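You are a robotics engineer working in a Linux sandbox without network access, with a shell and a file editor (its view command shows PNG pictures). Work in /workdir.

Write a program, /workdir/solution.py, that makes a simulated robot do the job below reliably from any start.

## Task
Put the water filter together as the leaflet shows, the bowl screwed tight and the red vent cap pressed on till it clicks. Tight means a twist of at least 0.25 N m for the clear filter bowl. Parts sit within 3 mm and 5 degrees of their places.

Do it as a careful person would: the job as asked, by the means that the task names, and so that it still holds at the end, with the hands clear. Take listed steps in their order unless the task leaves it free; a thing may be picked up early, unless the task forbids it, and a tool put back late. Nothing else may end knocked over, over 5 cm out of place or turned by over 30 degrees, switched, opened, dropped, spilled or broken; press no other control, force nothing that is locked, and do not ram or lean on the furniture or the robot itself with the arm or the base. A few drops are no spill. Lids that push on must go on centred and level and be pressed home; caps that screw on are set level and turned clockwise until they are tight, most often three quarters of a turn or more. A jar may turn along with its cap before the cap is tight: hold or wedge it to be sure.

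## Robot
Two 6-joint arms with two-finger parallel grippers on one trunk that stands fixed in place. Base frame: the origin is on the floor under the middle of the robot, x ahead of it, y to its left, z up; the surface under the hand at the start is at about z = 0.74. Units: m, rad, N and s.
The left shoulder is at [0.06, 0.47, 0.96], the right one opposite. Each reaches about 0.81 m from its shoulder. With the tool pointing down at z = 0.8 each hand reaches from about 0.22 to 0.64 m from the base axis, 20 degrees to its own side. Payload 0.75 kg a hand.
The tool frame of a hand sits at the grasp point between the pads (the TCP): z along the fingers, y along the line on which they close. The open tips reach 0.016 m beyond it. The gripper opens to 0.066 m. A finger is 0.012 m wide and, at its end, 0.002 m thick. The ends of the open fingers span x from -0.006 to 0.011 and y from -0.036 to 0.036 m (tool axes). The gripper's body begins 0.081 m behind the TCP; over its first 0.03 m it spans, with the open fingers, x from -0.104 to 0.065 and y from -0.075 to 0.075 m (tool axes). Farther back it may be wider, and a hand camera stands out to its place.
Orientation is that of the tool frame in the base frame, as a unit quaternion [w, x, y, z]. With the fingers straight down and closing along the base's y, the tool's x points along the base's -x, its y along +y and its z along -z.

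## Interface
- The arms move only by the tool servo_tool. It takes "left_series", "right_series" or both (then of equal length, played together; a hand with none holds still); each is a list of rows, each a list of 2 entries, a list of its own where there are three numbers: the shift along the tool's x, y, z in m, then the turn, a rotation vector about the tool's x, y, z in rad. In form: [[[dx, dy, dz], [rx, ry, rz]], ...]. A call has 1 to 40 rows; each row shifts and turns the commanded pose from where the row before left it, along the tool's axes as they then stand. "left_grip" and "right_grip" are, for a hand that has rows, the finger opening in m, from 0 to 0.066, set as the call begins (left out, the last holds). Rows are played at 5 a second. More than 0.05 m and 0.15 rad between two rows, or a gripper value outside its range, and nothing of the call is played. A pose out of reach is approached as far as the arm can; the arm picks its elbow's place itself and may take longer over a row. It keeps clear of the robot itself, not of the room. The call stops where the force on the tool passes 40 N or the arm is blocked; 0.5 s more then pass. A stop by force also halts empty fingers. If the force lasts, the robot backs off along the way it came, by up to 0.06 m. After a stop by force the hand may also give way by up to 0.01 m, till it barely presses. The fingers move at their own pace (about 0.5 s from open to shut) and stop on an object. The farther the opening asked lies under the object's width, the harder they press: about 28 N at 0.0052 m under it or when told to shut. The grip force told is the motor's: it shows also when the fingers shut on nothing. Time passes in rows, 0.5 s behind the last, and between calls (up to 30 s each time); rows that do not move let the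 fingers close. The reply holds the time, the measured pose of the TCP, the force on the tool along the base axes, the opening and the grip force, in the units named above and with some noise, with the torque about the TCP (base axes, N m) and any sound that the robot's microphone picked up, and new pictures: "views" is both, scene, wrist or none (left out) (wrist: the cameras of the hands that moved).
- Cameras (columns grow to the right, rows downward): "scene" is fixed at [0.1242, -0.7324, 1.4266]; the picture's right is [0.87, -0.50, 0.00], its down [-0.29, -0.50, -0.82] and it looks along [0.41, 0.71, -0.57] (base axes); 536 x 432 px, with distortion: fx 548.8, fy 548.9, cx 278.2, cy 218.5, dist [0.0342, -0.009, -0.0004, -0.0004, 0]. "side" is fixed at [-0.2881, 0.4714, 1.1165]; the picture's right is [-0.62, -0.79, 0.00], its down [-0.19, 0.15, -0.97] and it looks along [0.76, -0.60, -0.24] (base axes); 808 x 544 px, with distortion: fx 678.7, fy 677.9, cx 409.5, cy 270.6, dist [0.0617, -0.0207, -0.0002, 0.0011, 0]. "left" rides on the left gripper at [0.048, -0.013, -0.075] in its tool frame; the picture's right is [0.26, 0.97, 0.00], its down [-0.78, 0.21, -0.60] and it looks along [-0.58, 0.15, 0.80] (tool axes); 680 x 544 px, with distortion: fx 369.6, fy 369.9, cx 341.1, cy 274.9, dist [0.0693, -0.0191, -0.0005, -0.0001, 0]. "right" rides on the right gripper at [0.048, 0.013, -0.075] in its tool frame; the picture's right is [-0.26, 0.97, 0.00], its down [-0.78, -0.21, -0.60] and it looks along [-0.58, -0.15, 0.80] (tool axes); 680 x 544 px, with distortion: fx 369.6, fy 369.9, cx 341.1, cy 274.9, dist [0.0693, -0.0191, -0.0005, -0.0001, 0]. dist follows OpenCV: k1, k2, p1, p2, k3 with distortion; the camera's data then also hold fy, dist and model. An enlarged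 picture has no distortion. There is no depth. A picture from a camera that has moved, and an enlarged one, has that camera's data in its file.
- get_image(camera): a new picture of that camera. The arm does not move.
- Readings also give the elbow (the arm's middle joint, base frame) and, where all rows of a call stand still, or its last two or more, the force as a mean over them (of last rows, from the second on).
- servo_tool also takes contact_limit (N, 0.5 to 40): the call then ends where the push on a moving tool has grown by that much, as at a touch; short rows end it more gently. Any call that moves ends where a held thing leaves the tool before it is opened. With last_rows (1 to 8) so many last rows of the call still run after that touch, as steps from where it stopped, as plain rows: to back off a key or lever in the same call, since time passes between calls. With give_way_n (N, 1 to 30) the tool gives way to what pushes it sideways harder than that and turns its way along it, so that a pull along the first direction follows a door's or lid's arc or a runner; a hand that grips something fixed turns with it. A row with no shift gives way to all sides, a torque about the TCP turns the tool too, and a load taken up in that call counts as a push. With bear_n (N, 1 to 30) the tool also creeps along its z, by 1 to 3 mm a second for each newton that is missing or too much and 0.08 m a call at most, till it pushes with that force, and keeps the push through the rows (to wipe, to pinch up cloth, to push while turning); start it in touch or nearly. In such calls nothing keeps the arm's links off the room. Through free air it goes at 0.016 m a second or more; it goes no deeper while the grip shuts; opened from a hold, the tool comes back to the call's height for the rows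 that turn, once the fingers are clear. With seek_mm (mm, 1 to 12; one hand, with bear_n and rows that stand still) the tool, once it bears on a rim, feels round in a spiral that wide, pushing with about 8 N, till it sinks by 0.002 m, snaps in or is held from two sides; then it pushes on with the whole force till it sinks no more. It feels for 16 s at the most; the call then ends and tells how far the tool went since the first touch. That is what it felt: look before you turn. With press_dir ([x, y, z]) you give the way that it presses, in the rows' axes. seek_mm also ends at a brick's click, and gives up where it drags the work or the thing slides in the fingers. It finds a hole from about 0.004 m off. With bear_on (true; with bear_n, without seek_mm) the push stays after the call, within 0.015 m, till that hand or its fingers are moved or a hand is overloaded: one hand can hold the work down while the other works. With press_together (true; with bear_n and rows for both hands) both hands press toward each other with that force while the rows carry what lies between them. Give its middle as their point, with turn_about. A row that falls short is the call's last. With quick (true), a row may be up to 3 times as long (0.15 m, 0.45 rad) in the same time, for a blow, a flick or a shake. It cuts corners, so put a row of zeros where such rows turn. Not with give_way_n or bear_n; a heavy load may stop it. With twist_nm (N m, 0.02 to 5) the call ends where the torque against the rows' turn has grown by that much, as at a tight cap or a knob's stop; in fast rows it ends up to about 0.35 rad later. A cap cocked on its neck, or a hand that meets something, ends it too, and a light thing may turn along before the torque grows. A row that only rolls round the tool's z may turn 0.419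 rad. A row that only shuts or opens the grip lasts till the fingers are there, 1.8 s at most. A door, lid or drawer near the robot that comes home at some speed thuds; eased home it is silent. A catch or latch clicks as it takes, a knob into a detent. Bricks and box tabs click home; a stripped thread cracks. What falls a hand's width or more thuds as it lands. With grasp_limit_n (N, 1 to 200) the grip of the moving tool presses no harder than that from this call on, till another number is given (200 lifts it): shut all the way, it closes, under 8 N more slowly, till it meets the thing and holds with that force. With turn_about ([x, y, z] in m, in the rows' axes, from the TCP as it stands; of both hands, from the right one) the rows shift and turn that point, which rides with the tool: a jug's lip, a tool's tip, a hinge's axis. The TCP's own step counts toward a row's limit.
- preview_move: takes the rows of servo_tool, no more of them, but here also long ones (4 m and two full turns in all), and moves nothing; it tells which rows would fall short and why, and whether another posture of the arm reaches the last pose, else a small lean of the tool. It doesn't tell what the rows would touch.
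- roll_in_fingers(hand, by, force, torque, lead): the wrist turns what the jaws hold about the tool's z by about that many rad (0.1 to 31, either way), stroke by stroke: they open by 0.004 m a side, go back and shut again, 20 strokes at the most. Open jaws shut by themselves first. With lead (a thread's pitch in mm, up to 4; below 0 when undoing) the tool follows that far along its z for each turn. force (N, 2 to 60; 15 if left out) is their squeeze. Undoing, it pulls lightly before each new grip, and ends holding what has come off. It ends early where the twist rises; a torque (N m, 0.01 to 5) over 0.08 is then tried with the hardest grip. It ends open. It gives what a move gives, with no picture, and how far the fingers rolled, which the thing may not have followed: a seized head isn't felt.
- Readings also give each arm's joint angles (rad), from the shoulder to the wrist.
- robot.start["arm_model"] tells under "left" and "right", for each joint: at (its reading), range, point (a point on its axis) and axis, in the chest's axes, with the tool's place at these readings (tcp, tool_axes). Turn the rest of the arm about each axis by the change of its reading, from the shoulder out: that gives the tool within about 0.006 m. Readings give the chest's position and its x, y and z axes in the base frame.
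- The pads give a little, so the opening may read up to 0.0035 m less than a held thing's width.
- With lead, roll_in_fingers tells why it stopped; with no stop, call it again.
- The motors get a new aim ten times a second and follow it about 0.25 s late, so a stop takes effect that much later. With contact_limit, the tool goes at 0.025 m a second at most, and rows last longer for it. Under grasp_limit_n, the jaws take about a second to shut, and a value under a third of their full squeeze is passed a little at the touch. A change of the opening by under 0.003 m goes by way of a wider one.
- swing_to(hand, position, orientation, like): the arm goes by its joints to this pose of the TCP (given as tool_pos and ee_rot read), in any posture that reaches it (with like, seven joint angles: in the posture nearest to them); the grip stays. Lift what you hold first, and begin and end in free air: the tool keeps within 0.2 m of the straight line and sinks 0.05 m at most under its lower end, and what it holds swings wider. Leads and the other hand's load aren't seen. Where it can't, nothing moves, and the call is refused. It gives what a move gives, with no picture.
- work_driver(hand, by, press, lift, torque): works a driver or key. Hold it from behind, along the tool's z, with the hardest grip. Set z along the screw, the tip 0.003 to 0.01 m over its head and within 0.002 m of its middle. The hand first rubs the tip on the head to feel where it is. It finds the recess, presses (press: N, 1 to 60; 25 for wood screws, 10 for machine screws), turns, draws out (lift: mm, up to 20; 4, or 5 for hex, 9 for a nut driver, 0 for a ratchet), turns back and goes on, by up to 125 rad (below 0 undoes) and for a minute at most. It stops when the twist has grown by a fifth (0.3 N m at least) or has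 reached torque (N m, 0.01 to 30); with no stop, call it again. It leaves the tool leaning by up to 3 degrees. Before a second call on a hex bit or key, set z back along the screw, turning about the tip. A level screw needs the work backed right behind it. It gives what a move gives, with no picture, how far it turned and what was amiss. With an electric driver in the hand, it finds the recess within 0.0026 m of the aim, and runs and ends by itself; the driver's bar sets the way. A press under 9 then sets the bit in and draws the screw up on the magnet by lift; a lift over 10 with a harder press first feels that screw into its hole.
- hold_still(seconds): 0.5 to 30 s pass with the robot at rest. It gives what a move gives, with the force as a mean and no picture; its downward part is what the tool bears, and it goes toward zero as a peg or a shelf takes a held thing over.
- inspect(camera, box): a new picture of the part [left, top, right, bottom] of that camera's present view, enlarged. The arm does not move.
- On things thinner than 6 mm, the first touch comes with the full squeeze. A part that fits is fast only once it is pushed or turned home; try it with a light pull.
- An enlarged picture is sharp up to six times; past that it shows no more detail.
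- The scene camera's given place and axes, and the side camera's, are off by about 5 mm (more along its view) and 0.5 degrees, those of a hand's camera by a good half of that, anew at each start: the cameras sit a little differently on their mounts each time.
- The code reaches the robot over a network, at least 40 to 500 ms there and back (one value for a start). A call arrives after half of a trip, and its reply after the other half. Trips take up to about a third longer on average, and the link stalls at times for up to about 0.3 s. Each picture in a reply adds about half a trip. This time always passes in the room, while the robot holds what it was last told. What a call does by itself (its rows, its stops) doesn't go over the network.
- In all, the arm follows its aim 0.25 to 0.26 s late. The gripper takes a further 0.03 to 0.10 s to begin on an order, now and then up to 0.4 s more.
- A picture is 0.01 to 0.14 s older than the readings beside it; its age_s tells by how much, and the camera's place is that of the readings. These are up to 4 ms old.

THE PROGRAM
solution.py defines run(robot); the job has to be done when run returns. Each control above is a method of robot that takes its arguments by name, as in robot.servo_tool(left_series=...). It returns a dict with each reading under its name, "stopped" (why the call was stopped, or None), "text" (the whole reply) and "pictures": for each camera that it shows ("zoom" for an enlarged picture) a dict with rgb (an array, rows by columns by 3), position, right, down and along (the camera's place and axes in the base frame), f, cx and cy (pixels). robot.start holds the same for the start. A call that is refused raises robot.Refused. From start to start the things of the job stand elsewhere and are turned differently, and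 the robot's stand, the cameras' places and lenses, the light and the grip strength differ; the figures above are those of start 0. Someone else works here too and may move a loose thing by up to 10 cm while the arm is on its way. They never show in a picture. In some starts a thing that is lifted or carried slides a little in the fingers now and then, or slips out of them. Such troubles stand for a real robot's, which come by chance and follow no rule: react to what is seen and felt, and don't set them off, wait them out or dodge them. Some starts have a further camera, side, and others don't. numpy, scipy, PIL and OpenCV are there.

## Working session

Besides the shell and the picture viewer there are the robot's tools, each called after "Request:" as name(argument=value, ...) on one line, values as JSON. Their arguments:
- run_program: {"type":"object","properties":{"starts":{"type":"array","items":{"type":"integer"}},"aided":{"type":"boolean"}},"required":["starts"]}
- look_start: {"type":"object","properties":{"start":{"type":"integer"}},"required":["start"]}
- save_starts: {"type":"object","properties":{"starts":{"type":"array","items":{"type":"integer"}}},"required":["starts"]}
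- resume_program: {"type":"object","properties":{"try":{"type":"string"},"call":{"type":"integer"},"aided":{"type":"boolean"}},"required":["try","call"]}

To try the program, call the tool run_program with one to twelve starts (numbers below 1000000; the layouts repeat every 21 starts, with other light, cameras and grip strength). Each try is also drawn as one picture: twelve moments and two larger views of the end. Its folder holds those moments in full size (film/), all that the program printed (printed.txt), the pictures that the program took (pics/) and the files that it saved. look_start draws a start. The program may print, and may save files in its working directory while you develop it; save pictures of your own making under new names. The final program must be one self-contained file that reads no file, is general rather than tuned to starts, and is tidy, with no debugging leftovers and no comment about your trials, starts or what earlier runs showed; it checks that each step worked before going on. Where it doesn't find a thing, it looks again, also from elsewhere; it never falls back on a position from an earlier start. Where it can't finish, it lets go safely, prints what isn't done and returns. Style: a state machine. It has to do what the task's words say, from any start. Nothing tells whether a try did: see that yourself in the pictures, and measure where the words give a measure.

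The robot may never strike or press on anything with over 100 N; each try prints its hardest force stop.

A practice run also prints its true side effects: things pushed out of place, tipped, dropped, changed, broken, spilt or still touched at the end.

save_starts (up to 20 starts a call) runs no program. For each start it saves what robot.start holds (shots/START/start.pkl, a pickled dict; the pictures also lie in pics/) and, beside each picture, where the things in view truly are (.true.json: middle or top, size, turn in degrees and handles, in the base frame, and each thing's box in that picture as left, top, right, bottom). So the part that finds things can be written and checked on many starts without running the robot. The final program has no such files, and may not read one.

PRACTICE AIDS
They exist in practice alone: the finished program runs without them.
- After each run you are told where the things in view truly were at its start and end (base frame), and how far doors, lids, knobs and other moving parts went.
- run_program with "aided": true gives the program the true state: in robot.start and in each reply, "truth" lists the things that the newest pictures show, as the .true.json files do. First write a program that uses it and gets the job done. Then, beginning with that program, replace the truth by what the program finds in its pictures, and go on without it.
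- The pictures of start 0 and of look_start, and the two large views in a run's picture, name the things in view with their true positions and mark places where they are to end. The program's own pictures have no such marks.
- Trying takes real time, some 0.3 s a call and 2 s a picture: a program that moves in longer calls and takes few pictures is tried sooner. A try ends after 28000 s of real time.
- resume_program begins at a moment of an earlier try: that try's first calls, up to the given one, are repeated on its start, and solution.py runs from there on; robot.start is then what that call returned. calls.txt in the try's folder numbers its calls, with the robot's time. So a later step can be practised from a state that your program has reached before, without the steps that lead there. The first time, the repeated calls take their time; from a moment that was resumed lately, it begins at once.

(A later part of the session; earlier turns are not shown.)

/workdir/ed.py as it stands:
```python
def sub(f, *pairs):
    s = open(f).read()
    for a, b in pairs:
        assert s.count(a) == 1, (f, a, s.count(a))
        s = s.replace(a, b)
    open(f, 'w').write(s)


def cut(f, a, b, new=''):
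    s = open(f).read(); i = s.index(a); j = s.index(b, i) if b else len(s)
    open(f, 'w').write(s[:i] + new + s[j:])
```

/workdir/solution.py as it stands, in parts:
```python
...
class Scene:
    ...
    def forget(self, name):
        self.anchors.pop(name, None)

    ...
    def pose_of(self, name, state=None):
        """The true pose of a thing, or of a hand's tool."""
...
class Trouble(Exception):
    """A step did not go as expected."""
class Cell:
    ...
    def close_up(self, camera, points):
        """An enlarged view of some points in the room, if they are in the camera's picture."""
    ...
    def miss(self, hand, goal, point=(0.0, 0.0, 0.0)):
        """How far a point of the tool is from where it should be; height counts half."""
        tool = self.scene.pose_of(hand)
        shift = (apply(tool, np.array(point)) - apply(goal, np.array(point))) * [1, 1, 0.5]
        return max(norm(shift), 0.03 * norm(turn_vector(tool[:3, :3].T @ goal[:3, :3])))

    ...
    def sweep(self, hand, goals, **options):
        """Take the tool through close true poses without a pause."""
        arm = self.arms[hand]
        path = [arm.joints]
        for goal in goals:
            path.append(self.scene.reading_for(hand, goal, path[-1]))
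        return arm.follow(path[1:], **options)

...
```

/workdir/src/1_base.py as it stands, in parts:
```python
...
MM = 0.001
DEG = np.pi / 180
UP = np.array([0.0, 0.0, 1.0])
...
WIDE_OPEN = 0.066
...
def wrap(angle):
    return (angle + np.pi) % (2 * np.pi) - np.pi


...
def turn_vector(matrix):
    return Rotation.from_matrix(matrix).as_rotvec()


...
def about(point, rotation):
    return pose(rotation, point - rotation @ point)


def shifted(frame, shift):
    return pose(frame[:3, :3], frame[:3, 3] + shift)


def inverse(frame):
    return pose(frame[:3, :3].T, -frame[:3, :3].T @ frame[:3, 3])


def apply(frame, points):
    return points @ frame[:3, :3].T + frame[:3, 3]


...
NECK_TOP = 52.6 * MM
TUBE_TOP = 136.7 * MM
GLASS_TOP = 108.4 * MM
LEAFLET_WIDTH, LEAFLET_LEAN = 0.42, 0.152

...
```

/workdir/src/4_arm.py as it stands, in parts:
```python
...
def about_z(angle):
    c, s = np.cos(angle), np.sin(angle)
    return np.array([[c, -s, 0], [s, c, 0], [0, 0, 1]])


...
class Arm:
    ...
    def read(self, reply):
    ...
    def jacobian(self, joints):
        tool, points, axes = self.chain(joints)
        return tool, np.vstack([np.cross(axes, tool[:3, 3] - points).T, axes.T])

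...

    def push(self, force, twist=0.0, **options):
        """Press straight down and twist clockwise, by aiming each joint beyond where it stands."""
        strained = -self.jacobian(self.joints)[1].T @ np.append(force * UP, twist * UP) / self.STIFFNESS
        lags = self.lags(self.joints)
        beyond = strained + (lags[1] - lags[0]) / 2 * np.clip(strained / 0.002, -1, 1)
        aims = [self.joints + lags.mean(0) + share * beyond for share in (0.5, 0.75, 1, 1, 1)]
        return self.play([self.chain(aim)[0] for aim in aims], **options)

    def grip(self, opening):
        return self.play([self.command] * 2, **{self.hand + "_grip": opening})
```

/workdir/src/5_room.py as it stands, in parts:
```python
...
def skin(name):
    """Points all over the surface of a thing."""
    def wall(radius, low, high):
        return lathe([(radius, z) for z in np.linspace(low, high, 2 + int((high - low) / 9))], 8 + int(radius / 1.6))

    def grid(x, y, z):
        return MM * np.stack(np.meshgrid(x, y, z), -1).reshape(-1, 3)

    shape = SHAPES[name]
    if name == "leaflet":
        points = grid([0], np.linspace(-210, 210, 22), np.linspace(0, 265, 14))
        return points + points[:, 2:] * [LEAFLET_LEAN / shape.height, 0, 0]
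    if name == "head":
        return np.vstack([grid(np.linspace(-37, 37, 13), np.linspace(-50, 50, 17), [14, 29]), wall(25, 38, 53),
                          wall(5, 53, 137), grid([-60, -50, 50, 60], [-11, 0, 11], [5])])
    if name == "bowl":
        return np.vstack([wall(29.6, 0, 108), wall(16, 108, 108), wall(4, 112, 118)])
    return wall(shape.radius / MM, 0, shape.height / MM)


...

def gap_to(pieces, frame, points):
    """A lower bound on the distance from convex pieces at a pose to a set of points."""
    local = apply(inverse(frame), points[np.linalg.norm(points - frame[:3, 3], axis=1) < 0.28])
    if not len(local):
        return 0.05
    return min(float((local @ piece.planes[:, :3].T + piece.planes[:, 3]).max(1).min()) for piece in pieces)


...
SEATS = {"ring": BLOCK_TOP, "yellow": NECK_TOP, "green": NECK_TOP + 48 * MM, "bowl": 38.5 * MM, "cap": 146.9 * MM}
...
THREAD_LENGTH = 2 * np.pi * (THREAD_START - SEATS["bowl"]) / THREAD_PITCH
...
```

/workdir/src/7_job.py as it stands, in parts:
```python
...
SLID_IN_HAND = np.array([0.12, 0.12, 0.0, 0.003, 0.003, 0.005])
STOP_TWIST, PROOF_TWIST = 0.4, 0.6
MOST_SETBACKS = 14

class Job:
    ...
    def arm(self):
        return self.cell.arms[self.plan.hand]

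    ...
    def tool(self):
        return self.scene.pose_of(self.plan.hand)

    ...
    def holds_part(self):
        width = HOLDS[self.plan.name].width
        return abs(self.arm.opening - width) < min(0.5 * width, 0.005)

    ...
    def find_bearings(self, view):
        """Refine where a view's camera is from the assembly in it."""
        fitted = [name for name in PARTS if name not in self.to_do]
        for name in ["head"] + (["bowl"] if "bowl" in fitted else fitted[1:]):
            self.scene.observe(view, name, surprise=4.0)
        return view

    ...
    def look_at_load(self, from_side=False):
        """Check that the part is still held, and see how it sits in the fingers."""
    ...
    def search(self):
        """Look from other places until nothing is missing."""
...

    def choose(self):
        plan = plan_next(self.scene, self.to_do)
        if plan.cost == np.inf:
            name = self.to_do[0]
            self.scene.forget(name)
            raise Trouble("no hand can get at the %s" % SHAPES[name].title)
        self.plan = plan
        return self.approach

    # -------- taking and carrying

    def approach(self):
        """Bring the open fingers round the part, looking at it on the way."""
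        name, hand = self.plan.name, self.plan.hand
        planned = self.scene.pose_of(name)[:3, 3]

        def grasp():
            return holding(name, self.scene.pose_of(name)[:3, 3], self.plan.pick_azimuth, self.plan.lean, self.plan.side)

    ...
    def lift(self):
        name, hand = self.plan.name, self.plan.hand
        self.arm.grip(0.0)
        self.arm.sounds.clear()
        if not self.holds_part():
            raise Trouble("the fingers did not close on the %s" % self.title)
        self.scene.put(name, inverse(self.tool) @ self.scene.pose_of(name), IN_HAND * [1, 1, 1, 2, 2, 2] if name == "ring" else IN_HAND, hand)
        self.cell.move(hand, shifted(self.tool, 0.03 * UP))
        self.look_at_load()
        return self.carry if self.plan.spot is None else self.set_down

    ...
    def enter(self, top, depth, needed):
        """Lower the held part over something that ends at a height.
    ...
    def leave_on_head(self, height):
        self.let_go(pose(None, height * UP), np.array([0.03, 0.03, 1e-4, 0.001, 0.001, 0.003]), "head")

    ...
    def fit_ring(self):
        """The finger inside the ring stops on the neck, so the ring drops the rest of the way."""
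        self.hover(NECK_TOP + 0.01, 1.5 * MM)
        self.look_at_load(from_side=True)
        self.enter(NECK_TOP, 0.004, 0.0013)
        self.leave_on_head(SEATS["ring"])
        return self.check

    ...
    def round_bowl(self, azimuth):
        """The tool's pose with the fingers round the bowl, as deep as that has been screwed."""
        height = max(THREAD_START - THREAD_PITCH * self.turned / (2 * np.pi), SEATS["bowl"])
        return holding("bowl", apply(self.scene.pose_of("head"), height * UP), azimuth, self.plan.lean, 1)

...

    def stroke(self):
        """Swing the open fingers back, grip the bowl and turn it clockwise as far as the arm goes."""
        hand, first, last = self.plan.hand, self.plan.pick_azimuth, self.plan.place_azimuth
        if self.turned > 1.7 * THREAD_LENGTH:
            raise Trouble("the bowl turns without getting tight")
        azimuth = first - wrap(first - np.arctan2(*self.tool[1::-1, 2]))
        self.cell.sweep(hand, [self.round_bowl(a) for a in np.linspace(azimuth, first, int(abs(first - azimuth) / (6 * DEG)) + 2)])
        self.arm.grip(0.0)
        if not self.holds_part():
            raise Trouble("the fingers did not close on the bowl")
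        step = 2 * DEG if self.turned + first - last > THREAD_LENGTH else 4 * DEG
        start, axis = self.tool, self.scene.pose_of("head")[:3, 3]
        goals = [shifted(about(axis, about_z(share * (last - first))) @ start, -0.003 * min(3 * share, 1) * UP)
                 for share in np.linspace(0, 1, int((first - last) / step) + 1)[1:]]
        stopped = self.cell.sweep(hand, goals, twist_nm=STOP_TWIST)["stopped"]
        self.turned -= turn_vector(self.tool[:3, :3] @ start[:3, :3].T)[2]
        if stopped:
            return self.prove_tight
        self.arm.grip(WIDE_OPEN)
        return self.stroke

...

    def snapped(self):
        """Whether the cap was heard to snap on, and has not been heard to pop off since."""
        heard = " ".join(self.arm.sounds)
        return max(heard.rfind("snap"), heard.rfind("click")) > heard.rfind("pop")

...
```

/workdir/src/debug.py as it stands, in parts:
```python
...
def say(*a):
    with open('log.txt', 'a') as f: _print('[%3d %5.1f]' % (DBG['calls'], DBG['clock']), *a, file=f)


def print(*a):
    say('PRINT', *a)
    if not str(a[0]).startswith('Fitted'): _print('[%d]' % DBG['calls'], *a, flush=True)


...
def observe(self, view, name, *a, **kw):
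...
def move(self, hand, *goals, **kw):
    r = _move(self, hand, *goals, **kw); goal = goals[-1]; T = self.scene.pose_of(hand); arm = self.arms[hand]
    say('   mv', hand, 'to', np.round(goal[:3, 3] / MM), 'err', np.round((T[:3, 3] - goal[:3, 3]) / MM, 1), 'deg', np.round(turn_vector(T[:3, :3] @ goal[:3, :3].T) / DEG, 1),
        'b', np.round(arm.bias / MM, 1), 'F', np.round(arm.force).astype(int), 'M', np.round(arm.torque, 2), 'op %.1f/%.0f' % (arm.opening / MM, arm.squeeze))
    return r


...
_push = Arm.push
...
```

```bash
cd /workdir; cat src/debug.py; cat v.sh build.sh ed.py m.py t11.py
```

```text
# ================================================================ DEV LAYER
import pickle, time
np.set_printoptions(precision=4, suppress=True, linewidth=200)
DBG = dict(n=0, robot=None, calls=0, clock=0, truth={}, draw=True, log=[])
TKEY = dict(ring='black', yellow='yellow', green='green', bowl='clear', cap='red')


_print = print


def say(*a):
    with open('log.txt', 'a') as f: _print('[%3d %5.1f]' % (DBG['calls'], DBG['clock']), *a, file=f)


def print(*a):
    say('PRINT', *a)
    if not str(a[0]).startswith('Fitted'): _print('[%d]' % DBG['calls'], *a, flush=True)


class Spy:
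    def __init__(self, robot):
        self._r = robot; self.start = robot.start; self.Refused = robot.Refused; self._note(robot.start)

    def _note(self, reply):
        DBG['clock'] = reply.get('clock', DBG['clock'])
        for t in reply.get('truth') or []:
            if isinstance(t, dict): DBG['truth'][t['name'].split()[0]] = dict(t, call=DBG['calls'])

    def __getattr__(self, name):
        f = getattr(self._r, name)
        def call(**kw):
            r = f(**kw); DBG['calls'] += 1; self._note(r); DBG['last'] = r
            extra = [l for l in r['text'].split('\n') if not l.startswith(('clock', 'left_', 'right_', 'chest', 'truth', 'left joints allow', 'right joints allow', 'stops so far'))]
            if name not in ('get_image', 'inspect') and (r['stopped'] or any(extra)): say('   !!', name, [l[:110] for l in extra])
            return r
        return call


_measure, _accept, _observe = Scene.measure, Scene.accept, Scene.observe


def dbg_draw(scene, view, name, pieces, before, ok, text):
    im = view.rgb.astype(np.uint8)[:, :, ::-1].copy()
    pieces = pieces or (BOWL_ON_HEAD if (name, scene.parent(name)) == ('bowl', 'head') else SHAPES[name].pieces)
    others, masks = ([], []) if name in HANDS else (scene.surroundings(view, name), scene.finger_masks(view))
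    pts = []
    for frame, col in ((before, (0, 160, 255)), (scene.relative(view, name, scene.state), (0, 255, 0) if ok else (0, 0, 255))):
        for o in trace(view, pieces, frame, others, masks):
            for p in o.pixels[::2]: cv2.circle(im, (int(p[0] * 8), int(p[1] * 8)), 6, col, -1, cv2.LINE_AA, 3); pts.append(p)
    if not pts: return
    if view.camera in HANDS: im = im[::-1, ::-1].copy()
    cv2.putText(im, text, (4, 16), 0, .5, (255, 255, 255), 3); cv2.putText(im, text, (4, 16), 0, .5, (0, 0, 0), 1)
    DBG['n'] += 1
    cv2.imwrite('d%03d_%03d_%s_%s.jpg' % (DBG['calls'], DBG['n'], view.camera, name), im, [1, 85])


def observe(self, view, name, *a, **kw):
    before = self.relative(view, name, self.state); got = []
    def spy(s, *b, **k):
        r = _measure(s, *b, **k); got.append(r); return r
    Scene.measure = spy
    try: ok = _observe(self, view, name, *a, **kw)
    finally: Scene.measure = _measure
    if got and got[0]:
        f = got[0][0]
        text = '%s %s%s %s sup %.2f n %d sur %.1f d(mm) %s rot %.1f' % (name, view.camera, '*' if not view.dist.any() else '', 'ok' if ok else 'NO', f.support, f.count, f.surprise, np.round(f.change[3:] / MM, 1), norm(f.change[:2]) / DEG)
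        say('     obs', text)
        if DBG['draw']: dbg_draw(self, view, name, kw.get('pieces') or (a[0] if len(a) > 0 else None), before, ok, text)
    return ok


Scene.observe = observe


def report(cell, name):
    P = cell.scene.pose_of(name); c = apply(P, np.array([0, 0, SHAPES[name].height / 2])); t = DBG['truth'].get(TKEY.get(name))
    s = '%s est %s tilt %.1f' % (name, np.round(c / MM, 1), tilt_of(P) / DEG)
    if 'head' in cell.scene.anchors and name != 'head': s += ' foot-head %s' % np.round((P[:3, 3] - cell.scene.pose_of('head')[:3, 3]) / MM, 1)
    if t: s += ' | true(%d) %s tilt %s yaw %s' % (t['call'], np.round(np.array(t['centre']) / MM), t['tilt'], t['yaw'])
    say('  >>', s)


_move = Cell.move


def move(self, hand, *goals, **kw):
    r = _move(self, hand, *goals, **kw); goal = goals[-1]; T = self.scene.pose_of(hand); arm = self.arms[hand]
    say('   mv', hand, 'to', np.round(goal[:3, 3] / MM), 'err', np.round((T[:3, 3] - goal[:3, 3]) / MM, 1), 'deg', np.round(turn_vector(T[:3, :3] @ goal[:3, :3].T) / DEG, 1),
        'b', np.round(arm.bias / MM, 1), 'F', np.round(arm.force).astype(int), 'M', np.round(arm.torque, 2), 'op %.1f/%.0f' % (arm.opening / MM, arm.squeeze))
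    return r


Cell.move = move
_travel = Cell.travel


def travel(self, hand, goal, *a, **kw):
    t = time.process_time(); r = _travel(self, hand, goal, *a, **kw); T = self.scene.pose_of(hand); arm = self.arms[hand]
    say('   travel', hand, 'q', np.round(arm.joints, 2), 'op %.1f' % (arm.opening / MM), 'cpu %.1f' % (time.process_time() - t))
    return r


Cell.travel = travel
_push = Arm.push


def push(self, force, twist=0.0, **kw):
    before = self.tool; r = _push(self, force, twist, **kw)
    say('   push', force, twist, 'moved', np.round((self.tool - before)[:3, 3] / MM, 1), 'deg', np.round(turn_vector(self.tool[:3, :3] @ before[:3, :3].T) / DEG, 1), 'F', self.force, 'M', self.torque)
    return r


Arm.push = push
_fit_outline = fit_outline


def measure(self, view, name, pieces=None, *a, **kw):
    r = _measure0(self, view, name, pieces, *a, **kw)
    if r and name not in HANDS and not pieces:
        DBG['log'].append(('fit', DBG['calls'], view.camera, float(view.rgb[::3, ::3].sum(dtype=float)), view.cast, name, self.relative(view, name, self.state), r[2],
                           {o: self.relative(view, o, self.state) for o in self.anchors if o != name}, self.finger_masks(view), r[0].support, r[0].change))
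    return r


_measure0 = _measure; _measure = Scene.measure = measure
_run = globals().get('run')


def _state(n):
    f = getattr(Job, n)
    def g(self, *a, **k):
        p = self.plan; t = time.process_time()
        if n in STATES:
            say('STATE', n, p.name, p.hand, ('cost %.1f lean %d side %d az %d %d spot %s' % (p.cost, round(p.lean / DEG), p.side, p.pick_azimuth / DEG, p.place_azimuth / DEG, p.spot)) if n == 'approach' else '')
            keep(self.cell, '%03d_%s' % (DBG['calls'], n), job={k: vars(v) if isinstance(v, Plan) else v for k, v in vars(self).items() if k not in ('cell', 'scene')}, state=n)
        try: r = f(self, *a, **k)
        except Trouble as e:
            if n in STATES: say('TROUBLE in', n, e)
            raise
        if n in ('look_at_load', 'seen_at', 'approach') and p.name in self.scene.anchors: report(self.cell, p.name)
        if n == 'take_in':
            for o in self.to_do:
                if o in self.scene.anchors: report(self.cell, o)
            say('missing', r, 'cpu %.1f' % (time.process_time() - t))
        if n == 'stroke': say('turned', round(self.turned / DEG), r.__name__, 'M', self.arm.torque, 'F', self.arm.force)
        if n == 'choose': say('cpu %.1f' % (time.process_time() - t))
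        return r
    g.__name__ = n; setattr(Job, n, g)


import inspect as _inspect, re as _re
STATES = [n for n, f in vars(Job).items() if callable(f) and n in 'begin survey search choose approach lift set_down carry fit_ring fit_cartridge fit_bowl fit_cap screw stroke prove_tight check recover finish give_up'.split() + globals().get('MORE_STATES', [])]
for _n in STATES + ['look_at_load', 'seen_at', 'take_in']: _state(_n)


def resume(robot, path, state=None):
    cell, extra = restore(robot, path); job = Job.__new__(Job); vars(job).update(extra['job']); job.plan = Plan(**job.plan); job.cell, job.scene = cell, cell.scene
    job.begin = getattr(job, state or extra['state'])
    return job


def keep(cell, tag, **extra):
    d = dict(scene={k: v for k, v in vars(cell.scene).items() if k not in ('arms', 'shaken_view')}, casts=cell.casts, first=[{k: v for k, v in vars(w).items() if k not in ('rgb', 'maps')} for w in cell.first_views], arms={h: {k: v for k, v in vars(a).items() if k != 'robot'} for h, a in cell.arms.items()},
             extra={k: vars(v) if isinstance(v, Plan) else v for k, v in extra.items()}, calls=DBG['calls'])
    pickle.dump(d, open('keep_%s.pkl' % tag, 'wb'))


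def restore(robot, path):
    d = pickle.load(open(path, 'rb')); cell = Cell.__new__(Cell); cell.robot = robot; cell.casts = d['casts']; cell.arms = {}
    for h in HANDS: a = cell.arms[h] = Arm.__new__(Arm); vars(a).update(d['arms'][h]); a.robot = robot
    cell.scene = Scene.__new__(Scene); vars(cell.scene).update(d['scene']); cell.scene.arms = cell.arms; DBG['calls'] = d['calls']; cell.scene.shaken_view = None
    cell.first_views = [View.__new__(View) for w in d['first']]
    for v, w in zip(cell.first_views, d['first']): vars(v).update(w)
    return cell, d['extra']


def run(robot):
    try: (globals().get('experiment') or _run)(Spy(robot))
    finally: pickle.dump(DBG['log'], open('log.pkl', 'wb'))
#!/bin/sh
# ./v.sh RUN [from to] : brief log, or the full one between two calls
f=$(ls -d /workdir/runs/$1* | tail -1)/log.txt
if [ -n "$2" ]; then awk -v a=$2 -v b=$3 '{ if (match($0,/^\[ *[0-9]+/)) n=substr($0,2,RLENGTH-1)+0; if (n>=a && n<=b) print }' $f | cut -c1-190
else grep -E "STATE (approach|fit|screw|search|set_down|recover|give|review)|TROUBLE|!!|push|prove_tight M|Not done|Traceback|Error" $f | cut -c1-170; fi
#!/bin/sh
# ./build.sh        -> final solution.py ; ./build.sh dev [exp.py] -> with debug layer
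cd /workdir; cat src/[1-9]_*.py > solution.py
[ "$1" = dev ] && cat src/debug.py $2 >> solution.py
python3 -m py_compile solution.py && wc -l solution.py
def sub(f, *pairs):
    s = open(f).read()
    for a, b in pairs:
        assert s.count(a) == 1, (f, a, s.count(a))
        s = s.replace(a, b)
    open(f, 'w').write(s)


def cut(f, a, b, new=''):
    s = open(f).read(); i = s.index(a); j = s.index(b, i) if b else len(s)
    open(f, 'w').write(s[:i] + new + s[j:])
import sys,glob,cv2,numpy as np
from dev import mont
run=sorted(glob.glob('runs/'+sys.argv[1]+'*'))[-1]; fs=[]
for pat in sys.argv[2:]:
    g=sorted(glob.glob(f'{run}/{pat}'))or sorted(glob.glob(f'{run}/d{pat}*.jpg'))
    fs+=g[:1] if '*' not in pat else g
ims=[]
for f in fs:
    im=cv2.imread(f)
    if f.endswith('png') and ('left' in f or 'right' in f): im=im[::-1,::-1].copy()
    k=(680 if len(fs)<=4 else 560 if len(fs)<=9 else 420)/im.shape[1]; im=cv2.resize(im,None,fx=k,fy=k,interpolation=cv2.INTER_AREA)
    cv2.putText(im,f.split('/')[-1],(4,im.shape[0]-6),0,.45,(0,255,255),1); ims.append(im)
cv2.imwrite('tmp/a.png',mont(ims,min(len(ims),2 if len(fs)<=4 else 3 if len(fs)<=9 else 4)))
from lay import *
import time
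import sys
for s in map(int,sys.argv[1:]):
    sc=true_scene(s); todo=list(PARTS); out=[]; t=time.process_time()
    for k in range(10):
        if not todo: break
        p=plan_next(sc,todo)
        if p.name is None: out.append('%s NONE'%todo[0]); p.name=todo[0]; 
        else: out.append('%s%s %s%d/%d %.1f'%(p.name[0],'*' if p.spot is not None else '',p.hand[0],round(p.lean/DEG),p.pick_azimuth/DEG,p.cost))
        if p.spot is not None: sc.put(p.name,pose(None,p.spot),ON_TABLE)
        else:
            sc.put(p.name,pose(None,SEATS[p.name]*UP),ON_HEAD,'head'); todo.remove(p.name)
            if p.name=='bowl': st=plan_strokes(sc); out.append('[%s %d %d]'%(st.hand[0],round(st.lean/DEG),round((st.pick_azimuth-st.place_azimuth)/DEG)))
        NO_PLAN.name=None
    print(s,' | '.join(out),'cpu %.0f'%(time.process_time()-t),flush=True)
```

```bash
cd /workdir; grep -n "turned\|!!\|push" runs/024_start3/log.txt | sed -n 10,50p | cut -c1-230; echo; grep -n "turned\|!!\|push" runs/024_start5/log.txt | sed -n 12,40p | cut -c1-230
```

```text
376:[180 439.1] turned 795 stroke M [-0.18  0.17 -0.2 ] F [ 6.3  8.9 -0.9]
378:[184 451.5] turned 875 stroke M [ 0.19 -0.15  0.18] F [-4.1 -5.8 -0.4]
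380:[188 463.9] turned 954 stroke M [ 0.17 -0.18  0.22] F [-1.2 -1.9 -0.9]
382:[193 482.9] turned 1034 stroke M [-0.12  0.15 -0.13] F [5.3 7.8 0. ]
384:[196 496.1]    !! servo_tool ['stopped in row 27 (right hand): the torque grew by the amount asked; the commanded pose is now the measured on']
385:[196 496.1] turned 1085 prove_tight M [-0.62 -0.21 -0.48] F [0.1 0.8 0.1]
387:[197 497.9]    push 2.0 0.6 moved [-0.1 -0.3 -0.3] deg [0.6 0.5 0.1] F [2.1 2.8 0.2] M [-0.27 -0.66  0.46]
388:[198 499.7]    push 0.0 0.0 moved [2.1 0.4 2.7] deg [ 0.4 -0.1  0.1] F [ 2.8  2.5 -6.2] M [ 0.01 -0.06  0.04]
390:[201 509.7]    !! servo_tool ['stopped in row 18 (right hand): the force on the tool passed its limit at 40 N (the readings are from after th']
391:[201 509.7] turned 1117 prove_tight M [ 0.07 -0.4  -0.28] F [-1.3  0.1 -2.9]
393:[202 511.5]    push 2.0 0.6 moved [ 0.4 -0.1  0.5] deg [ 0.9  0.8 -0.5] F [-0.5 -1.1 -4.8] M [ 0.35 -0.41  0.36]
394:[203 513.4]    push 0.0 0.0 moved [ 1.5 -0.9  2.8] deg [-0.  -0.4  0.5] F [ 6.   4.6 -4.6] M [-0.15  0.06  0.  ]
396:[206 522.7]    !! servo_tool ['stopped in row 17 (right hand): the force on the tool passed its limit at 40 N (the readings are from after th']
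397:[206 522.7] turned 1145 prove_tight M [ 0.12 -0.57 -0.37] F [-2.8 -1.9 -2.9]
399:[207 524.5]    push 2.0 0.6 moved [ 0.3 -0.2  0.7] deg [ 1.   1.  -0.8] F [ 0.9  1.3 -6.1] M [ 0.19 -0.54  0.04]
400:[208 526.3]    push 0.0 0.0 moved [ 1.  -1.   3.3] deg [-0.3 -0.5  0.6] F [ 3.6  3.4 -5.7] M [-0.1  -0.02  0.07]
402:[211 538.2]    !! servo_tool ['stopped in row 18 (right hand): the force on the tool passed its limit at 40 N (the readings are from after th']
403:[211 538.2] turned 1177 prove_tight M [-0.17  0.09 -0.2 ] F [ 6.4  6.6 -2. ]
405:[212 540.0]    push 2.0 0.6 moved [ 0.3 -0.2  0.4] deg [ 0.8  0.8 -0.3] F [ 0.8  3.6 -5.2] M [ 0.15 -0.52  0.24]
406:[213 541.8]    push 0.0 0.0 moved [ 0.5 -0.1  1.7] deg [-0.7 -0.4  1.2] F [ 4.4  3.7 -5.5] M [-0.2   0.23  0.06]
408:[216 551.0]    !! servo_tool ['stopped in row 19 (right hand): the force on the tool passed its limit at 40 N (the readings are from after th']
409:[216 551.0] turned 1208 prove_tight M [ 0.24 -0.45 -0.61] F [ 1.5  2.3 -4.7]
411:[217 552.9]    push 2.0 0.6 moved [ 0.2 -0.4  0.4] deg [ 0.6  0.7 -0.1] F [ 6.   6.1 -3.7] M [ 0.42 -0.12  0.39]
412:[218 555.0]    push 0.0 0.0 moved [ 0.  -0.1  1.5] deg [-1.1 -0.6  1.6] F [ 2.2  1.8 -6.1] M [ 0.08  0.02 -0.06]
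414:[221 565.6]    !! servo_tool ['stopped in row 16 (right hand): the torque grew by the amount asked; the commanded pose is now the measured on']
415:[221 565.6] turned 1234 prove_tight M [-0.17  0.12  0.  ] F [ 3.1  2.6 -3.3]
417:[222 567.4]    push 2.0 0.6 moved [ 0.2 -0.1  0.2] deg [ 0.5  0.5 -0.3] F [ 3.8  4.7 -4.3] M [-0.15 -0.2   0.5 ]
418:[223 569.3]    push 0.0 0.0 moved [ 1.6 -1.   2.3] deg [-0.   0.2 -0.2] F [ 1.3 -0.3 -8.6] M [ 0.24 -0.18 -0.1 ]
420:[226 582.0]    !! servo_tool ['stopped in row 18 (right hand): the force on the tool passed its limit at 40 N (the readings are from after th']
421:[226 582.0] turned 1267 prove_tight M [-0.26 -0.09 -0.19] F [ 3.3  3.7 -2.9]
423:[227 583.8]    push 2.0 0.6 moved [0.5 0.  0.7] deg [ 1.   0.9 -0.9] F [ 6.2  8.4 -3.7] M [-0.36 -0.1   0.26]
424:[228 585.6]    push 0.0 0.0 moved [ 2.2 -1.   2.9] deg [-0.2  0.  -0.2] F [-0.8 -0.5 -6.3] M [ 0.18 -0.22 -0.03]
426:[231 597.1]    !! servo_tool ['stopped in row 17 (right hand): the force on the tool passed its limit at 40 N (the readings are from after th']
427:[231 597.1] turned 1297 prove_tight M [-0.17 -0.2  -0.25] F [ 0.5  2.2 -2.9]
429:[232 598.9]    push 2.0 0.6 moved [0.4 0.  0.7] deg [ 0.9  0.9 -0.9] F [ 4.5  5.8 -6.1] M [-0.06 -0.14  0.47]
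430:[233 600.7]    push 0.0 0.0 moved [ 1.3 -1.   2.9] deg [-0.1 -0.1 -0.3] F [ 1.  -0.9 -6.6] M [ 0.01  0.06 -0.03]
432:[236 610.0]    !! servo_tool ['stopped in row 19 (right hand): the force on the tool passed its limit at 40 N (the readings are from after th']
433:[236 610.0] turned 1330 prove_tight M [-0.24 -0.06 -0.24] F [ 4.4  4.  -3.3]
435:[237 611.8]    push 2.0 0.6 moved [0.5 0.  0.4] deg [ 0.8  0.8 -0.7] F [ 1.   2.1 -5. ] M [ 0.17 -0.29  0.38]
436:[238 613.6]    push 0.0 0.0 moved [ 1.3 -1.1  1.8] deg [-0.1 -0.   0.4] F [ 5.   3.5 -6.2] M [-0.12  0.26 -0.03]
438:[241 623.1]    !! servo_tool ['stopped in row 21 (right hand): the force on the tool passed its limit at 40 N (the readings are from after th']

389:[204 479.5] turned 962 stroke M [-0.19  0.23 -0.22] F [-1.9 -0.7  1. ]
391:[209 497.6] turned 1042 stroke M [ 0.07  0.05 -0.03] F [-4.6 -6.8 -0.8]
393:[212 507.4]    !! servo_tool ['stopped in row 14 (right hand): the torque grew by the amount asked; the commanded pose is now the measured on']
394:[212 507.4] turned 1068 prove_tight M [-0.06 -0.51 -0.36] F [-1.3 -0.9  1. ]
396:[213 509.1]    push 2.0 0.6 moved [-0.2  0.3  0.3] deg [0.5 0.4 0.4] F [-7.7 -2.9 -0.1] M [-0.56 -0.95  0.05]
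397:[214 510.8]    push 0.0 0.0 moved [ 4.2 -0.3  5.3] deg [ 0.4 -0.3  0.6] F [-1.5  0.4 -5.7] M [ 0.12 -0.29 -0.13]
399:[217 516.2]    !! servo_tool ['stopped in row 3 (right hand): the torque grew by the amount asked; the commanded pose is now the measured one']
400:[217 516.2] turned 1069 prove_tight M [ 0.05 -0.66 -0.46] F [-12.4  -6.8   0.2]
402:[218 517.9]    push 2.0 0.6 moved [ 0.2  0.1 -0.1] deg [ 0.3  0.2 -0. ] F [-1.   1.5  0.3] M [-0.4  -0.32  0.33]
403:[219 519.5]    push 0.0 0.0 moved [3.6 0.1 6.4] deg [ 0.6 -0.3  0.2] F [-1.2 -0.1 -5.2] M [ 0.11 -0.27 -0.16]
405:[222 523.9]    !! servo_tool ['stopped in row 3 (right hand): the torque grew by the amount asked; the commanded pose is now the measured one']
406:[222 523.9] turned 1070 prove_tight M [ 0.2  -0.58 -0.52] F [-12.4  -7.7  -0.3]
408:[223 525.6]    push 2.0 0.6 moved [0.  0.  0.1] deg [0.2 0.1 0. ] F [-0.2  1.   0. ] M [-0.37 -0.26  0.49]
409:[224 527.3]    push 0.0 0.0 moved [0.2 0.8 2.2] deg [ 0.2 -0.2  0.2] F [ 5.8  3.7 -5.8] M [-0.08 -0.08  0.04]
411:[227 532.0]    !! servo_tool ['stopped in row 3 (right hand): the torque grew by the amount asked; the commanded pose is now the measured one']
412:[227 532.0] turned 1071 prove_tight M [-0.03 -0.79 -0.65] F [-13.5  -7.2  -0.5]
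414:[228 533.7]    push 2.0 0.6 moved [ 0.1  0.1 -0.1] deg [0.2 0.1 0. ] F [-4.3 -1.6  0. ] M [-0.45 -0.57  0.11]
415:[229 535.4]    push 0.0 0.0 moved [1.2 1.1 3.8] deg [ 0.6 -0.6  0.5] F [ 5.9  4.5 -6.2] M [0.   0.06 0.02]
417:[232 540.2]    !! servo_tool ['stopped in row 2 (right hand): the torque grew by the amount asked; the commanded pose is now the measured one']
418:[232 540.2] turned 1071 prove_tight M [ 0.26 -0.68 -0.57] F [-12.3  -6.8   0.2]
420:[233 541.9]    push 2.0 0.6 moved [0.2 0.2 0. ] deg [0.  0.2 0. ] F [-17.4  -8.8   0.1] M [-0.15 -0.96  0.  ]
421:[234 543.6]    push 0.0 0.0 moved [3.1 1.  5.9] deg [ 0.6 -0.3  0. ] F [-1.6 -0.8 -5.1] M [ 0.05 -0.28 -0.17]
423:[237 552.5]    !! servo_tool ['stopped in row 15 (right hand): the force on the tool passed its limit at 40 N (the readings are from after th']
424:[237 552.5] turned 1096 prove_tight M [-0.32 -0.24 -0.41] F [ 3.7  4.3 -0.3]
426:[238 554.2]    push 2.0 0.6 moved [0.2 0.3 0.2] deg [ 0.4  0.3 -0.3] F [-2.   0.4 -1.9] M [-0.34 -0.38  0.39]
427:[239 555.9]    push 0.0 0.0 moved [1.3 1.  3.8] deg [ 0.  -0.5  0.4] F [ 1.4  1.3 -6.6] M [ 0.08 -0.27 -0.08]
429:[242 561.4]    !! servo_tool ['stopped in row 3 (right hand): the torque grew by the amount asked; the commanded pose is now the measured one']
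430:[242 561.4] turned 1096 prove_tight M [-0.05 -0.79 -0.5 ] F [-13.   -7.1  -0.7]
432:[243 563.1]    push 2.0 0.6 moved [ 0.2  0.  -0.1] deg [0.  0.1 0.2] F [-3.7 -0.9  0.1] M [-0.44 -0.3   0.4 ]
```

View /workdir/start0/pics/000_scene.png

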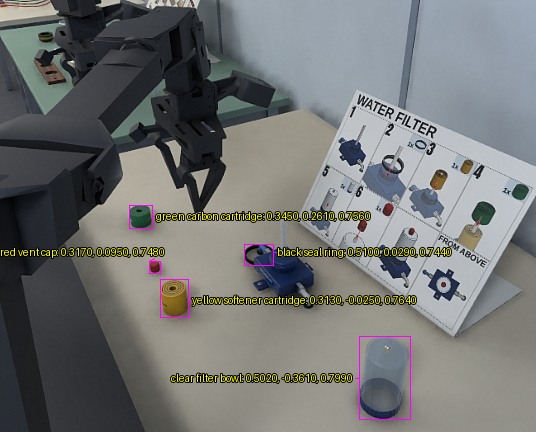

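```bash
cd /workdir; cat e9.py; ls runs | tail -8; for r in 025 026 027; do for d in runs/${r}*; do echo == $d; grep -v "obs\|>>" $d/log.txt | tail -32 | cut -c1-200; done; done
```

```text
def experiment(robot):
    job = resume(robot, '/workdir/runs/024_start2/keep_012_lift.pkl'); cell, scene, hand = job.cell, job.scene, 'left'; arm = job.arm
    arm.grip(0.0)
    scene.put('ring', inverse(job.tool) @ scene.pose_of('ring'), IN_HAND, hand)
    base = shifted(job.tool, [-.006, -.006, 0])
    for z in (.002, .004, .006, .008):
        cell.move(hand, shifted(base, z * UP), step=.003)
        cell.look(hand); report(cell, 'ring')
        cell.move(hand, shifted(base, [0, .018, z]), step=.003)
        cell.look(hand); report(cell, 'ring')
    pts = apply(scene.pose_of('head'), MM * np.array([[0, 40, 0], [0, 130, 0], [0, 90, 40]]))
    for cam in ('scene', 'right'): cell.close_up(cam, pts)
024_start2
024_start3
024_start5
024_start6
024_start7
025_start2
026_start2
027_start2
== runs/025_start2
[ 18  47.8]    !! servo_tool ['stopped in row 2 (left hand): the force on the tool changed by as much as was asked; the commanded pose now li']
[ 18  47.8]    mv left to [505.  73. 763.] err [ -0.2 -10.8  -1. ] deg [ 0.1 -0.  -0.3] b [-0.1  0.  -0.4] F [-4  4  1] M [-0.11  0.13 -0.06] op 2.2/33
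[ 20  50.0]    !! servo_tool ['stopped in row 1 (left hand): the force on the tool changed by as much as was asked; the commanded pose now li']
[ 20  50.0]    mv left to [505.  85. 763.] err [ -0.2 -23.5  -0.5] deg [-0.1  0.1 -0.1] b [-0.1  0.  -0.4] F [-2  0  0] M [-0.07  0.08  0.06] op 2.2/33
[ 22  52.4]    !! servo_tool ['stopped in row 1 (left hand): the force on the tool changed by as much as was asked; the commanded pose now li']
[ 22  52.4]    mv left to [505.  97. 763.] err [  0.  -34.7   0.3] deg [ 0.1 -0.2 -0.3] b [-0.1  0.  -0.4] F [-6  3  1] M [-0.1   0.07  0.05] op 2.1/33
[ 24  54.9]    !! servo_tool ['stopped in row 1 (left hand): the force on the tool changed by as much as was asked; the commanded pose now li']
[ 24  54.9]    mv left to [505. 109. 763.] err [ -0.1 -46.7   1.7] deg [-0.  -0.1 -0.2] b [-0.1  0.  -0.4] F [-5  2  1] M [-0.08  0.1   0.03] op 2.1/33
[ 26  57.2]    !! servo_tool ['stopped in row 1 (left hand): the force on the tool changed by as much as was asked; the commanded pose now li']
[ 26  57.2]    mv left to [505. 121. 763.] err [  0.  -58.7   1.7] deg [-0.  -0.2 -0.2] b [-0.1  0.  -0.4] F [-2  1  0] M [-0.1   0.07  0.03] op 2.1/33
[ 28  59.6]    !! servo_tool ['stopped in row 1 (left hand): the force on the tool changed by as much as was asked; the commanded pose now li']
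[ 28  59.6]    mv left to [505.  62. 794.] err [ -0.3  -0.1 -29.5] deg [0.2 0.4 0.3] b [-0.1  0.  -0.4] F [-1  2  0] M [-0.11  0.28 -0.11] op 2.1/33
== runs/026_start2
[ 14  47.6]    mv left to [505.  70. 762.] err [-3.4 -6.9  0.9] deg [-0.1 -0.4 -0.7] b [-0.1  0.  -0.4] F [11 -7 -4] M [-0.01  0.18 -0.3 ] op 2.1/33
[ 16  50.3]    mv left to [502.  72. 762.] err [-2.6 -7.5  3.1] deg [-0.4 -0.7 -0.4] b [-0.1  0.  -0.4] F [ 5 -7 -4] M [-0.1  -0.05  0.06] op 2.0/33
[ 18  53.2]    mv left to [499.  74. 762.] err [-0.6 -8.8  3.5] deg [-0.6 -1.  -0.2] b [-0.1  0.  -0.4] F [ 7 -9 -6] M [-0.03 -0.13  0.25] op 2.0/33
[ 20  56.0]    mv left to [499.  74. 762.] err [-0.7 -8.6  2.7] deg [-0.3 -0.9 -0.4] b [-0.1  0.  -0.4] F [ 3 -7 -4] M [-0.18 -0.06  0.1 ] op 2.1/33
[ 22  58.9]    mv left to [498.  75. 762.] err [-0.3 -8.5  3.4] deg [-0.6 -0.7 -0.2] b [-0.1  0.  -0.4] F [ 3 -6 -3] M [-0.05 -0.11  0.25] op 2.0/33
[ 24  61.8]    mv left to [498.  75. 762.] err [-0.4 -8.8  3.2] deg [-0.5 -0.8 -0.2] b [-0.1  0.  -0.4] F [  8 -10  -5] M [ 0.01 -0.08  0.09] op 2.0/33
[ 26  64.3]    mv left to [497.  66. 780.] err [-0.9 -1.5 -8.7] deg [ 0.4 -0.1  0.1] b [-0.1  0.  -0.4] F [ 11 -10 -11] M [ 0.05  0.04 -0.19] op 2.3/33
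== runs/027_start2
[ 14  47.6]    mv left to [499.  55. 764.] err [ 1.2  1.3 -0.7] deg [ 0.3 -0.3  0.1] b [-0.1  0.  -0.4] F [ 6 -2 -3] M [ 0.    0.26 -0.2 ] op 2.1/33
[ 16  51.0]    mv left to [499.  73. 764.] err [-1.3 -8.9  3.2] deg [-0.5 -1.  -0.2] b [-0.1  0.  -0.4] F [ 1 -7 -4] M [-0.06 -0.14  0.26] op 1.9/33
[ 18  53.9]    mv left to [499.  55. 766.] err [-0.1  0.8 -1. ] deg [ 0.4 -0.2 -0. ] b [-0.1  0.  -0.4] F [-2  2  0] M [ 0.17 -0.04 -0.03] op 2.0/33
[ 20  57.2]    mv left to [499.  73. 766.] err [-1.2 -8.6  2.2] deg [-0.4 -1.  -0.3] b [-0.1  0.  -0.4] F [ 14 -13  -8] M [-0.03  0.16 -0.27] op 2.0/33
[ 22  60.2]    mv left to [499.  55. 768.] err [ 0.9  1.1 -3.1] deg [ 0.4 -0.2 -0.1] b [-0.1  0.  -0.4] F [10 -4 -4] M [ 0.09 -0.01 -0.09] op 2.0/33
[ 24  63.5]    mv left to [499.  73. 768.] err [-1.3 -8.8  0.5] deg [-0.3 -1.1 -0.4] b [-0.1  0.  -0.4] F [ 16 -14  -8] M [-0.07  0.15 -0.24] op 2.0/33
[ 26  66.4]    mv left to [499.  55. 770.] err [ 0.3  2.1 -2.7] deg [0.5 0.1 0. ] b [-0.1  0.  -0.4] F [-1  1 -3] M [-0.01  0.17 -0.05] op 2.0/33
[ 28  69.7]    mv left to [499.  73. 770.] err [-1.5 -8.9 -0.4] deg [-0.3 -0.9 -0.1] b [-0.1  0.  -0.4] F [ 13 -13 -11] M [-0.24  0.16 -0.17] op 2.0/33
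```

```bash
cd /workdir; ls runs/027_start2/pics | tail -12; python3 m.py 027 'pics/*zoom*.png' 'pics/02[5-9]_left.png'
```

```text
031_left.json
031_left.png
033_left.json
033_left.png
036_left.json
036_left.png
038_left.json
038_left.png
039_zoom.json
039_zoom.png
040_zoom.json
040_zoom.png
```

View /workdir/tmp/a.png

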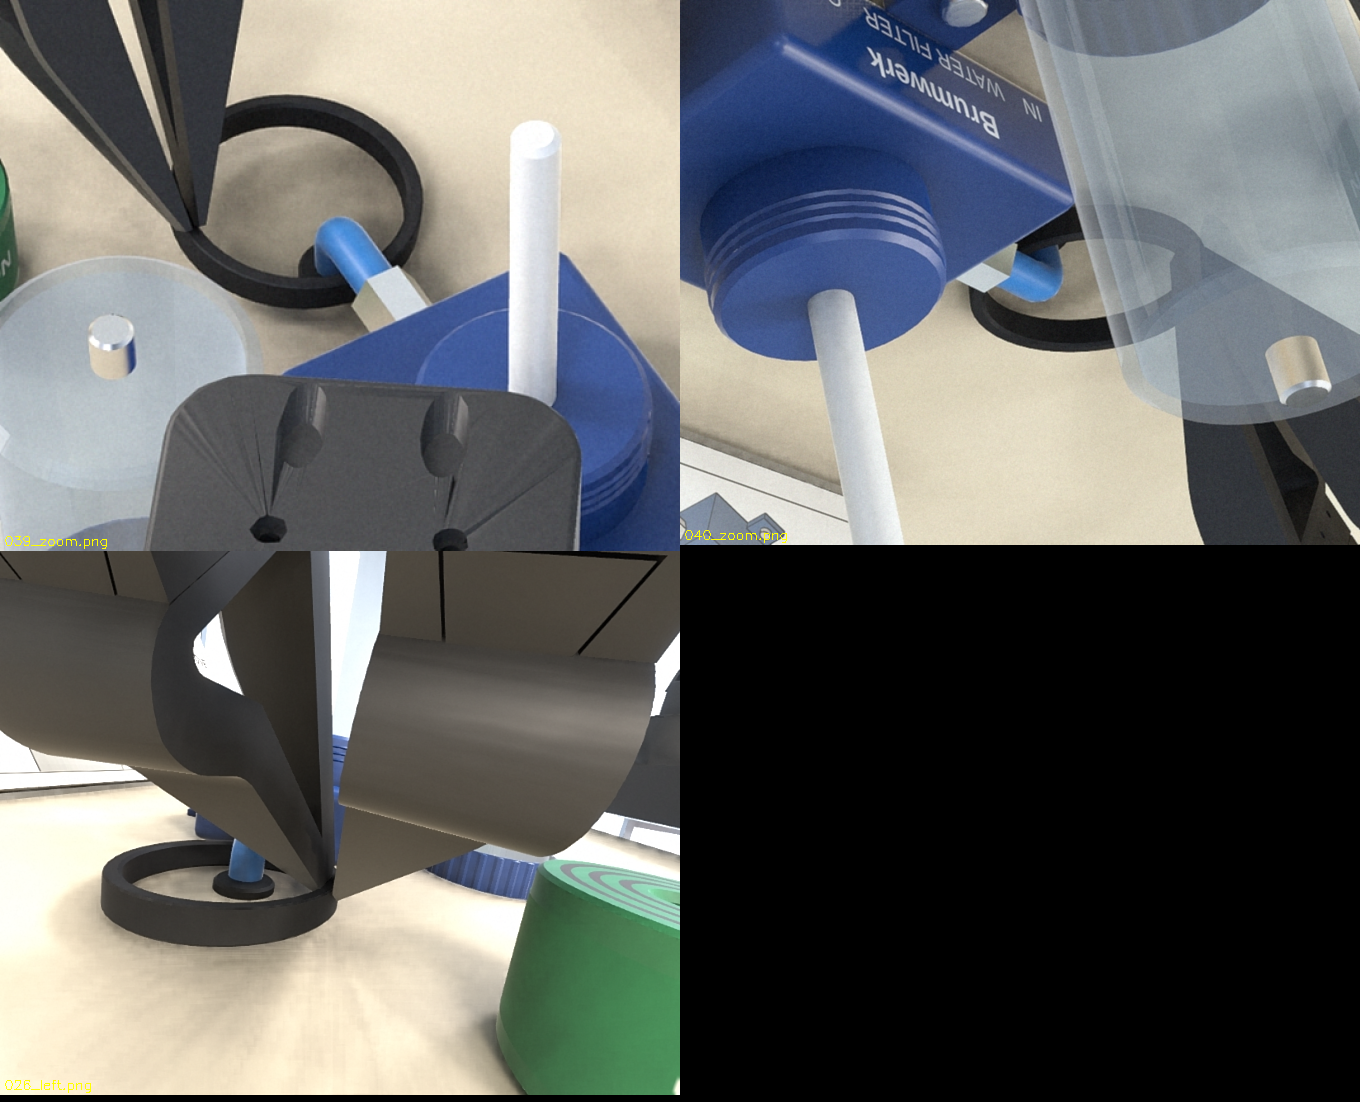

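```bash
cd /workdir; cat > tmp/p.py <<'EOF'
from ed import *
sub('src/5_room.py',
 ("""wall(5, 53, 137), grid([-60, -50, 50, 60], [-11, 0, 11], [5])])""",
  """wall(5, 53, 137), grid([-60, -50, 50, 60], [-11, 0, 11], [5]),
                          grid([-6, 0, 6], [-91, -82, -73, -64, -55, 55, 64, 73, 82, 91], [12, 23])])"""),
 ("""def gap_to(pieces""", '''def round_a_pipe(scene):
    """Whether the ring lies round one of the pipes that run from the head down into the table."""
    x, y, _ = apply(inverse(scene.pose_of("head")), scene.pose_of("ring")[:3, 3])
    return np.hypot(x, abs(y) - PIPE_FOOT) < 25 * MM


def gap_to(pieces'''))
sub('src/1_base.py', ("GLASS_TOP = 108.4 * MM\n", "PIPE_FOOT = 86 * MM\n"))
sub('src/4_arm.py',
 ('''    def push(self, force, twist=0.0, **options):
        """Press straight down and twist clockwise, by aiming each joint beyond where it stands."""
        strained = -self.jacobian(self.joints)[1].T @ np.append(force * UP, twist * UP) / self.STIFFNESS
''', '''    def push(self, force, **options):
        """Press straight down, by aiming each joint beyond where it stands."""
        strained = -force * self.jacobian(self.joints)[1][2] / self.STIFFNESS
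'''))
cut('src/7_job.py', '    def stroke(self):', '    def snapped(self):', '''    def twist_bowl(self, angle, step, twist):
        """Swing the open fingers back, grip the bowl, turn it clockwise and let go. Returns whether the turn was stopped."""
        hand, first = self.plan.hand, self.plan.pick_azimuth
        azimuth = first - wrap(first - np.arctan2(*self.tool[1::-1, 2]))
        self.cell.sweep(hand, [self.round_bowl(a) for a in np.linspace(azimuth, first, int(abs(first - azimuth) / (6 * DEG)) + 2)])
        self.arm.grip(0.0)
        if not self.holds_part():
            raise Trouble("the fingers did not close on the bowl")
        start, axis = self.tool, self.scene.pose_of("head")[:3, 3]
        goals = [shifted(about(axis, about_z(-turned)) @ start, -0.003 * min(turned / (25 * DEG), 1) * UP)
                 for turned in np.linspace(0, angle, round(angle / step) + 1)[1:]]
        stopped = self.cell.sweep(hand, goals, twist_nm=twist)["stopped"]
        self.turned -= turn_vector(self.tool[:3, :3] @ start[:3, :3].T)[2]
        self.arm.push(0.0, **{hand + "_grip": WIDE_OPEN})
        return bool(stopped)

    def stroke(self):
        """Turn the bowl as far as the arm goes, more slowly where it may get tight."""
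        if self.turned > 1.7 * THREAD_LENGTH:
            raise Trouble("the bowl turns without getting tight")
        angle = self.plan.pick_azimuth - self.plan.place_azimuth
        stopped = self.twist_bowl(angle, 2 * DEG if self.turned + angle > THREAD_LENGTH else 4 * DEG, STOP_TWIST)
        return self.prove_tight if stopped or self.turned > 1.1 * THREAD_LENGTH else self.stroke

    def prove_tight(self):
        """The bowl is tight if, gripped anew, it stands against a twist well above the one asked for."""
        before = self.turned
        self.twist_bowl(PROOF_TURN, 1 * DEG, PROOF_TWIST)
        if self.turned - before > PROOF_TURN / 2:
            return self.stroke
        if self.turned < 0.8 * THREAD_LENGTH:
            raise Trouble("the bowl jams before it is screwed down")
        self.leave_on_head(SEATS["bowl"])
        return self.check

''')
sub('src/7_job.py',
 ("STOP_TWIST, PROOF_TWIST = 0.4, 0.6\n", "STOP_TWIST, PROOF_TWIST, PROOF_TURN = 0.4, 0.6, 7 * DEG\n"),
 ("self.enter(NECK_TOP, 0.004, 0.0013)", "self.enter(NECK_TOP, 0.004, 0.0)"),
 ('''        self.cell.move(hand, shifted(self.tool, 0.03 * UP))
        self.look_at_load()
''', '''        lifted = shifted(self.tool, 0.03 * UP)
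        if self.cell.move(hand, lifted)["stopped"] or self.cell.miss(hand, lifted) > 0.006:
            raise Trouble("the %s does not come up freely" % self.title)
        self.look_at_load()
'''),
 ('''    def choose(self):
''', '''    def choose(self):
        if self.to_do[0] == "ring" and round_a_pipe(self.scene):
            return self.examine_ring
'''),
 ('''    # -------- taking and carrying
''', '''    def examine_ring(self):
        """Look closely at a ring that seems chained to a pipe. Only force would get it off."""
        points = np.vstack([apply(self.scene.pose_of(name), skin(name)) for name in ("head", "ring")])
        views = [self.find_bearings(view) for view in (self.cell.close_up(camera, points) for camera in self.cell.casts) if view]
        if not any([self.scene.observe(view, "ring") for view in views]):
            self.scene.forget("ring")
            raise Trouble("the ring is not where it seemed to be")
        if not round_a_pipe(self.scene):
            return self.choose
        print("The seal ring lies round a pipe that is fixed at both ends, and cannot be taken off it.")
        return self.give_up

    # -------- taking and carrying
'''))
sub('src/debug.py',
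 ("def push(self, force, twist=0.0, **kw):\n    before = self.tool; r = _push(self, force, twist, **kw)\n    say('   push', force, twist, 'moved'",
  "def push(self, force, **kw):\n    before = self.tool; r = _push(self, force, **kw)\n    if force: say('   push', force, 'moved'"),
 ("if n == 'stroke': say('turned', round(self.turned / DEG), r.__name__,", "if n in ('stroke', 'prove_tight'): say('turned', round(self.turned / DEG, 1), r.__name__,"),
 ("n in 'begin survey search choose approach lift set_down carry fit_ring fit_cartridge fit_bowl fit_cap screw stroke prove_tight check recover finish give_up'.split() + globals().get('MORE_STATES', [])]",
  "n not in ('run', '__init__') and (_re.search(r'return [^\\n]*self\\.%s\\b(?!\\()|: self\\.%s\\b(?!\\()|, self\\.%s\\)|= self\\.%s\\b(?!\\()' % (n, n, n, n), _JOB_SRC) or n in ('begin', 'give_up'))]"),
 ("import inspect as _inspect, re as _re\n", "import re as _re\n_JOB_SRC = open('/workdir/src/7_job.py').read()\n"))
EOF
python3 tmp/p.py; grep -n GLASS_TOP src/[1-9]*.py; ./build.sh dev; python3 -c "
import solution as s; print(s.STATES)"
```

```text
2030 solution.py
['begin', 'survey', 'search', 'choose', 'examine_ring', 'approach', 'lift', 'set_down', 'carry', 'fit_ring', 'fit_cartridge', 'fit_bowl', 'screw', 'stroke', 'prove_tight', 'fit_cap', 'check', 'recover', 'finish', 'give_up']
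```

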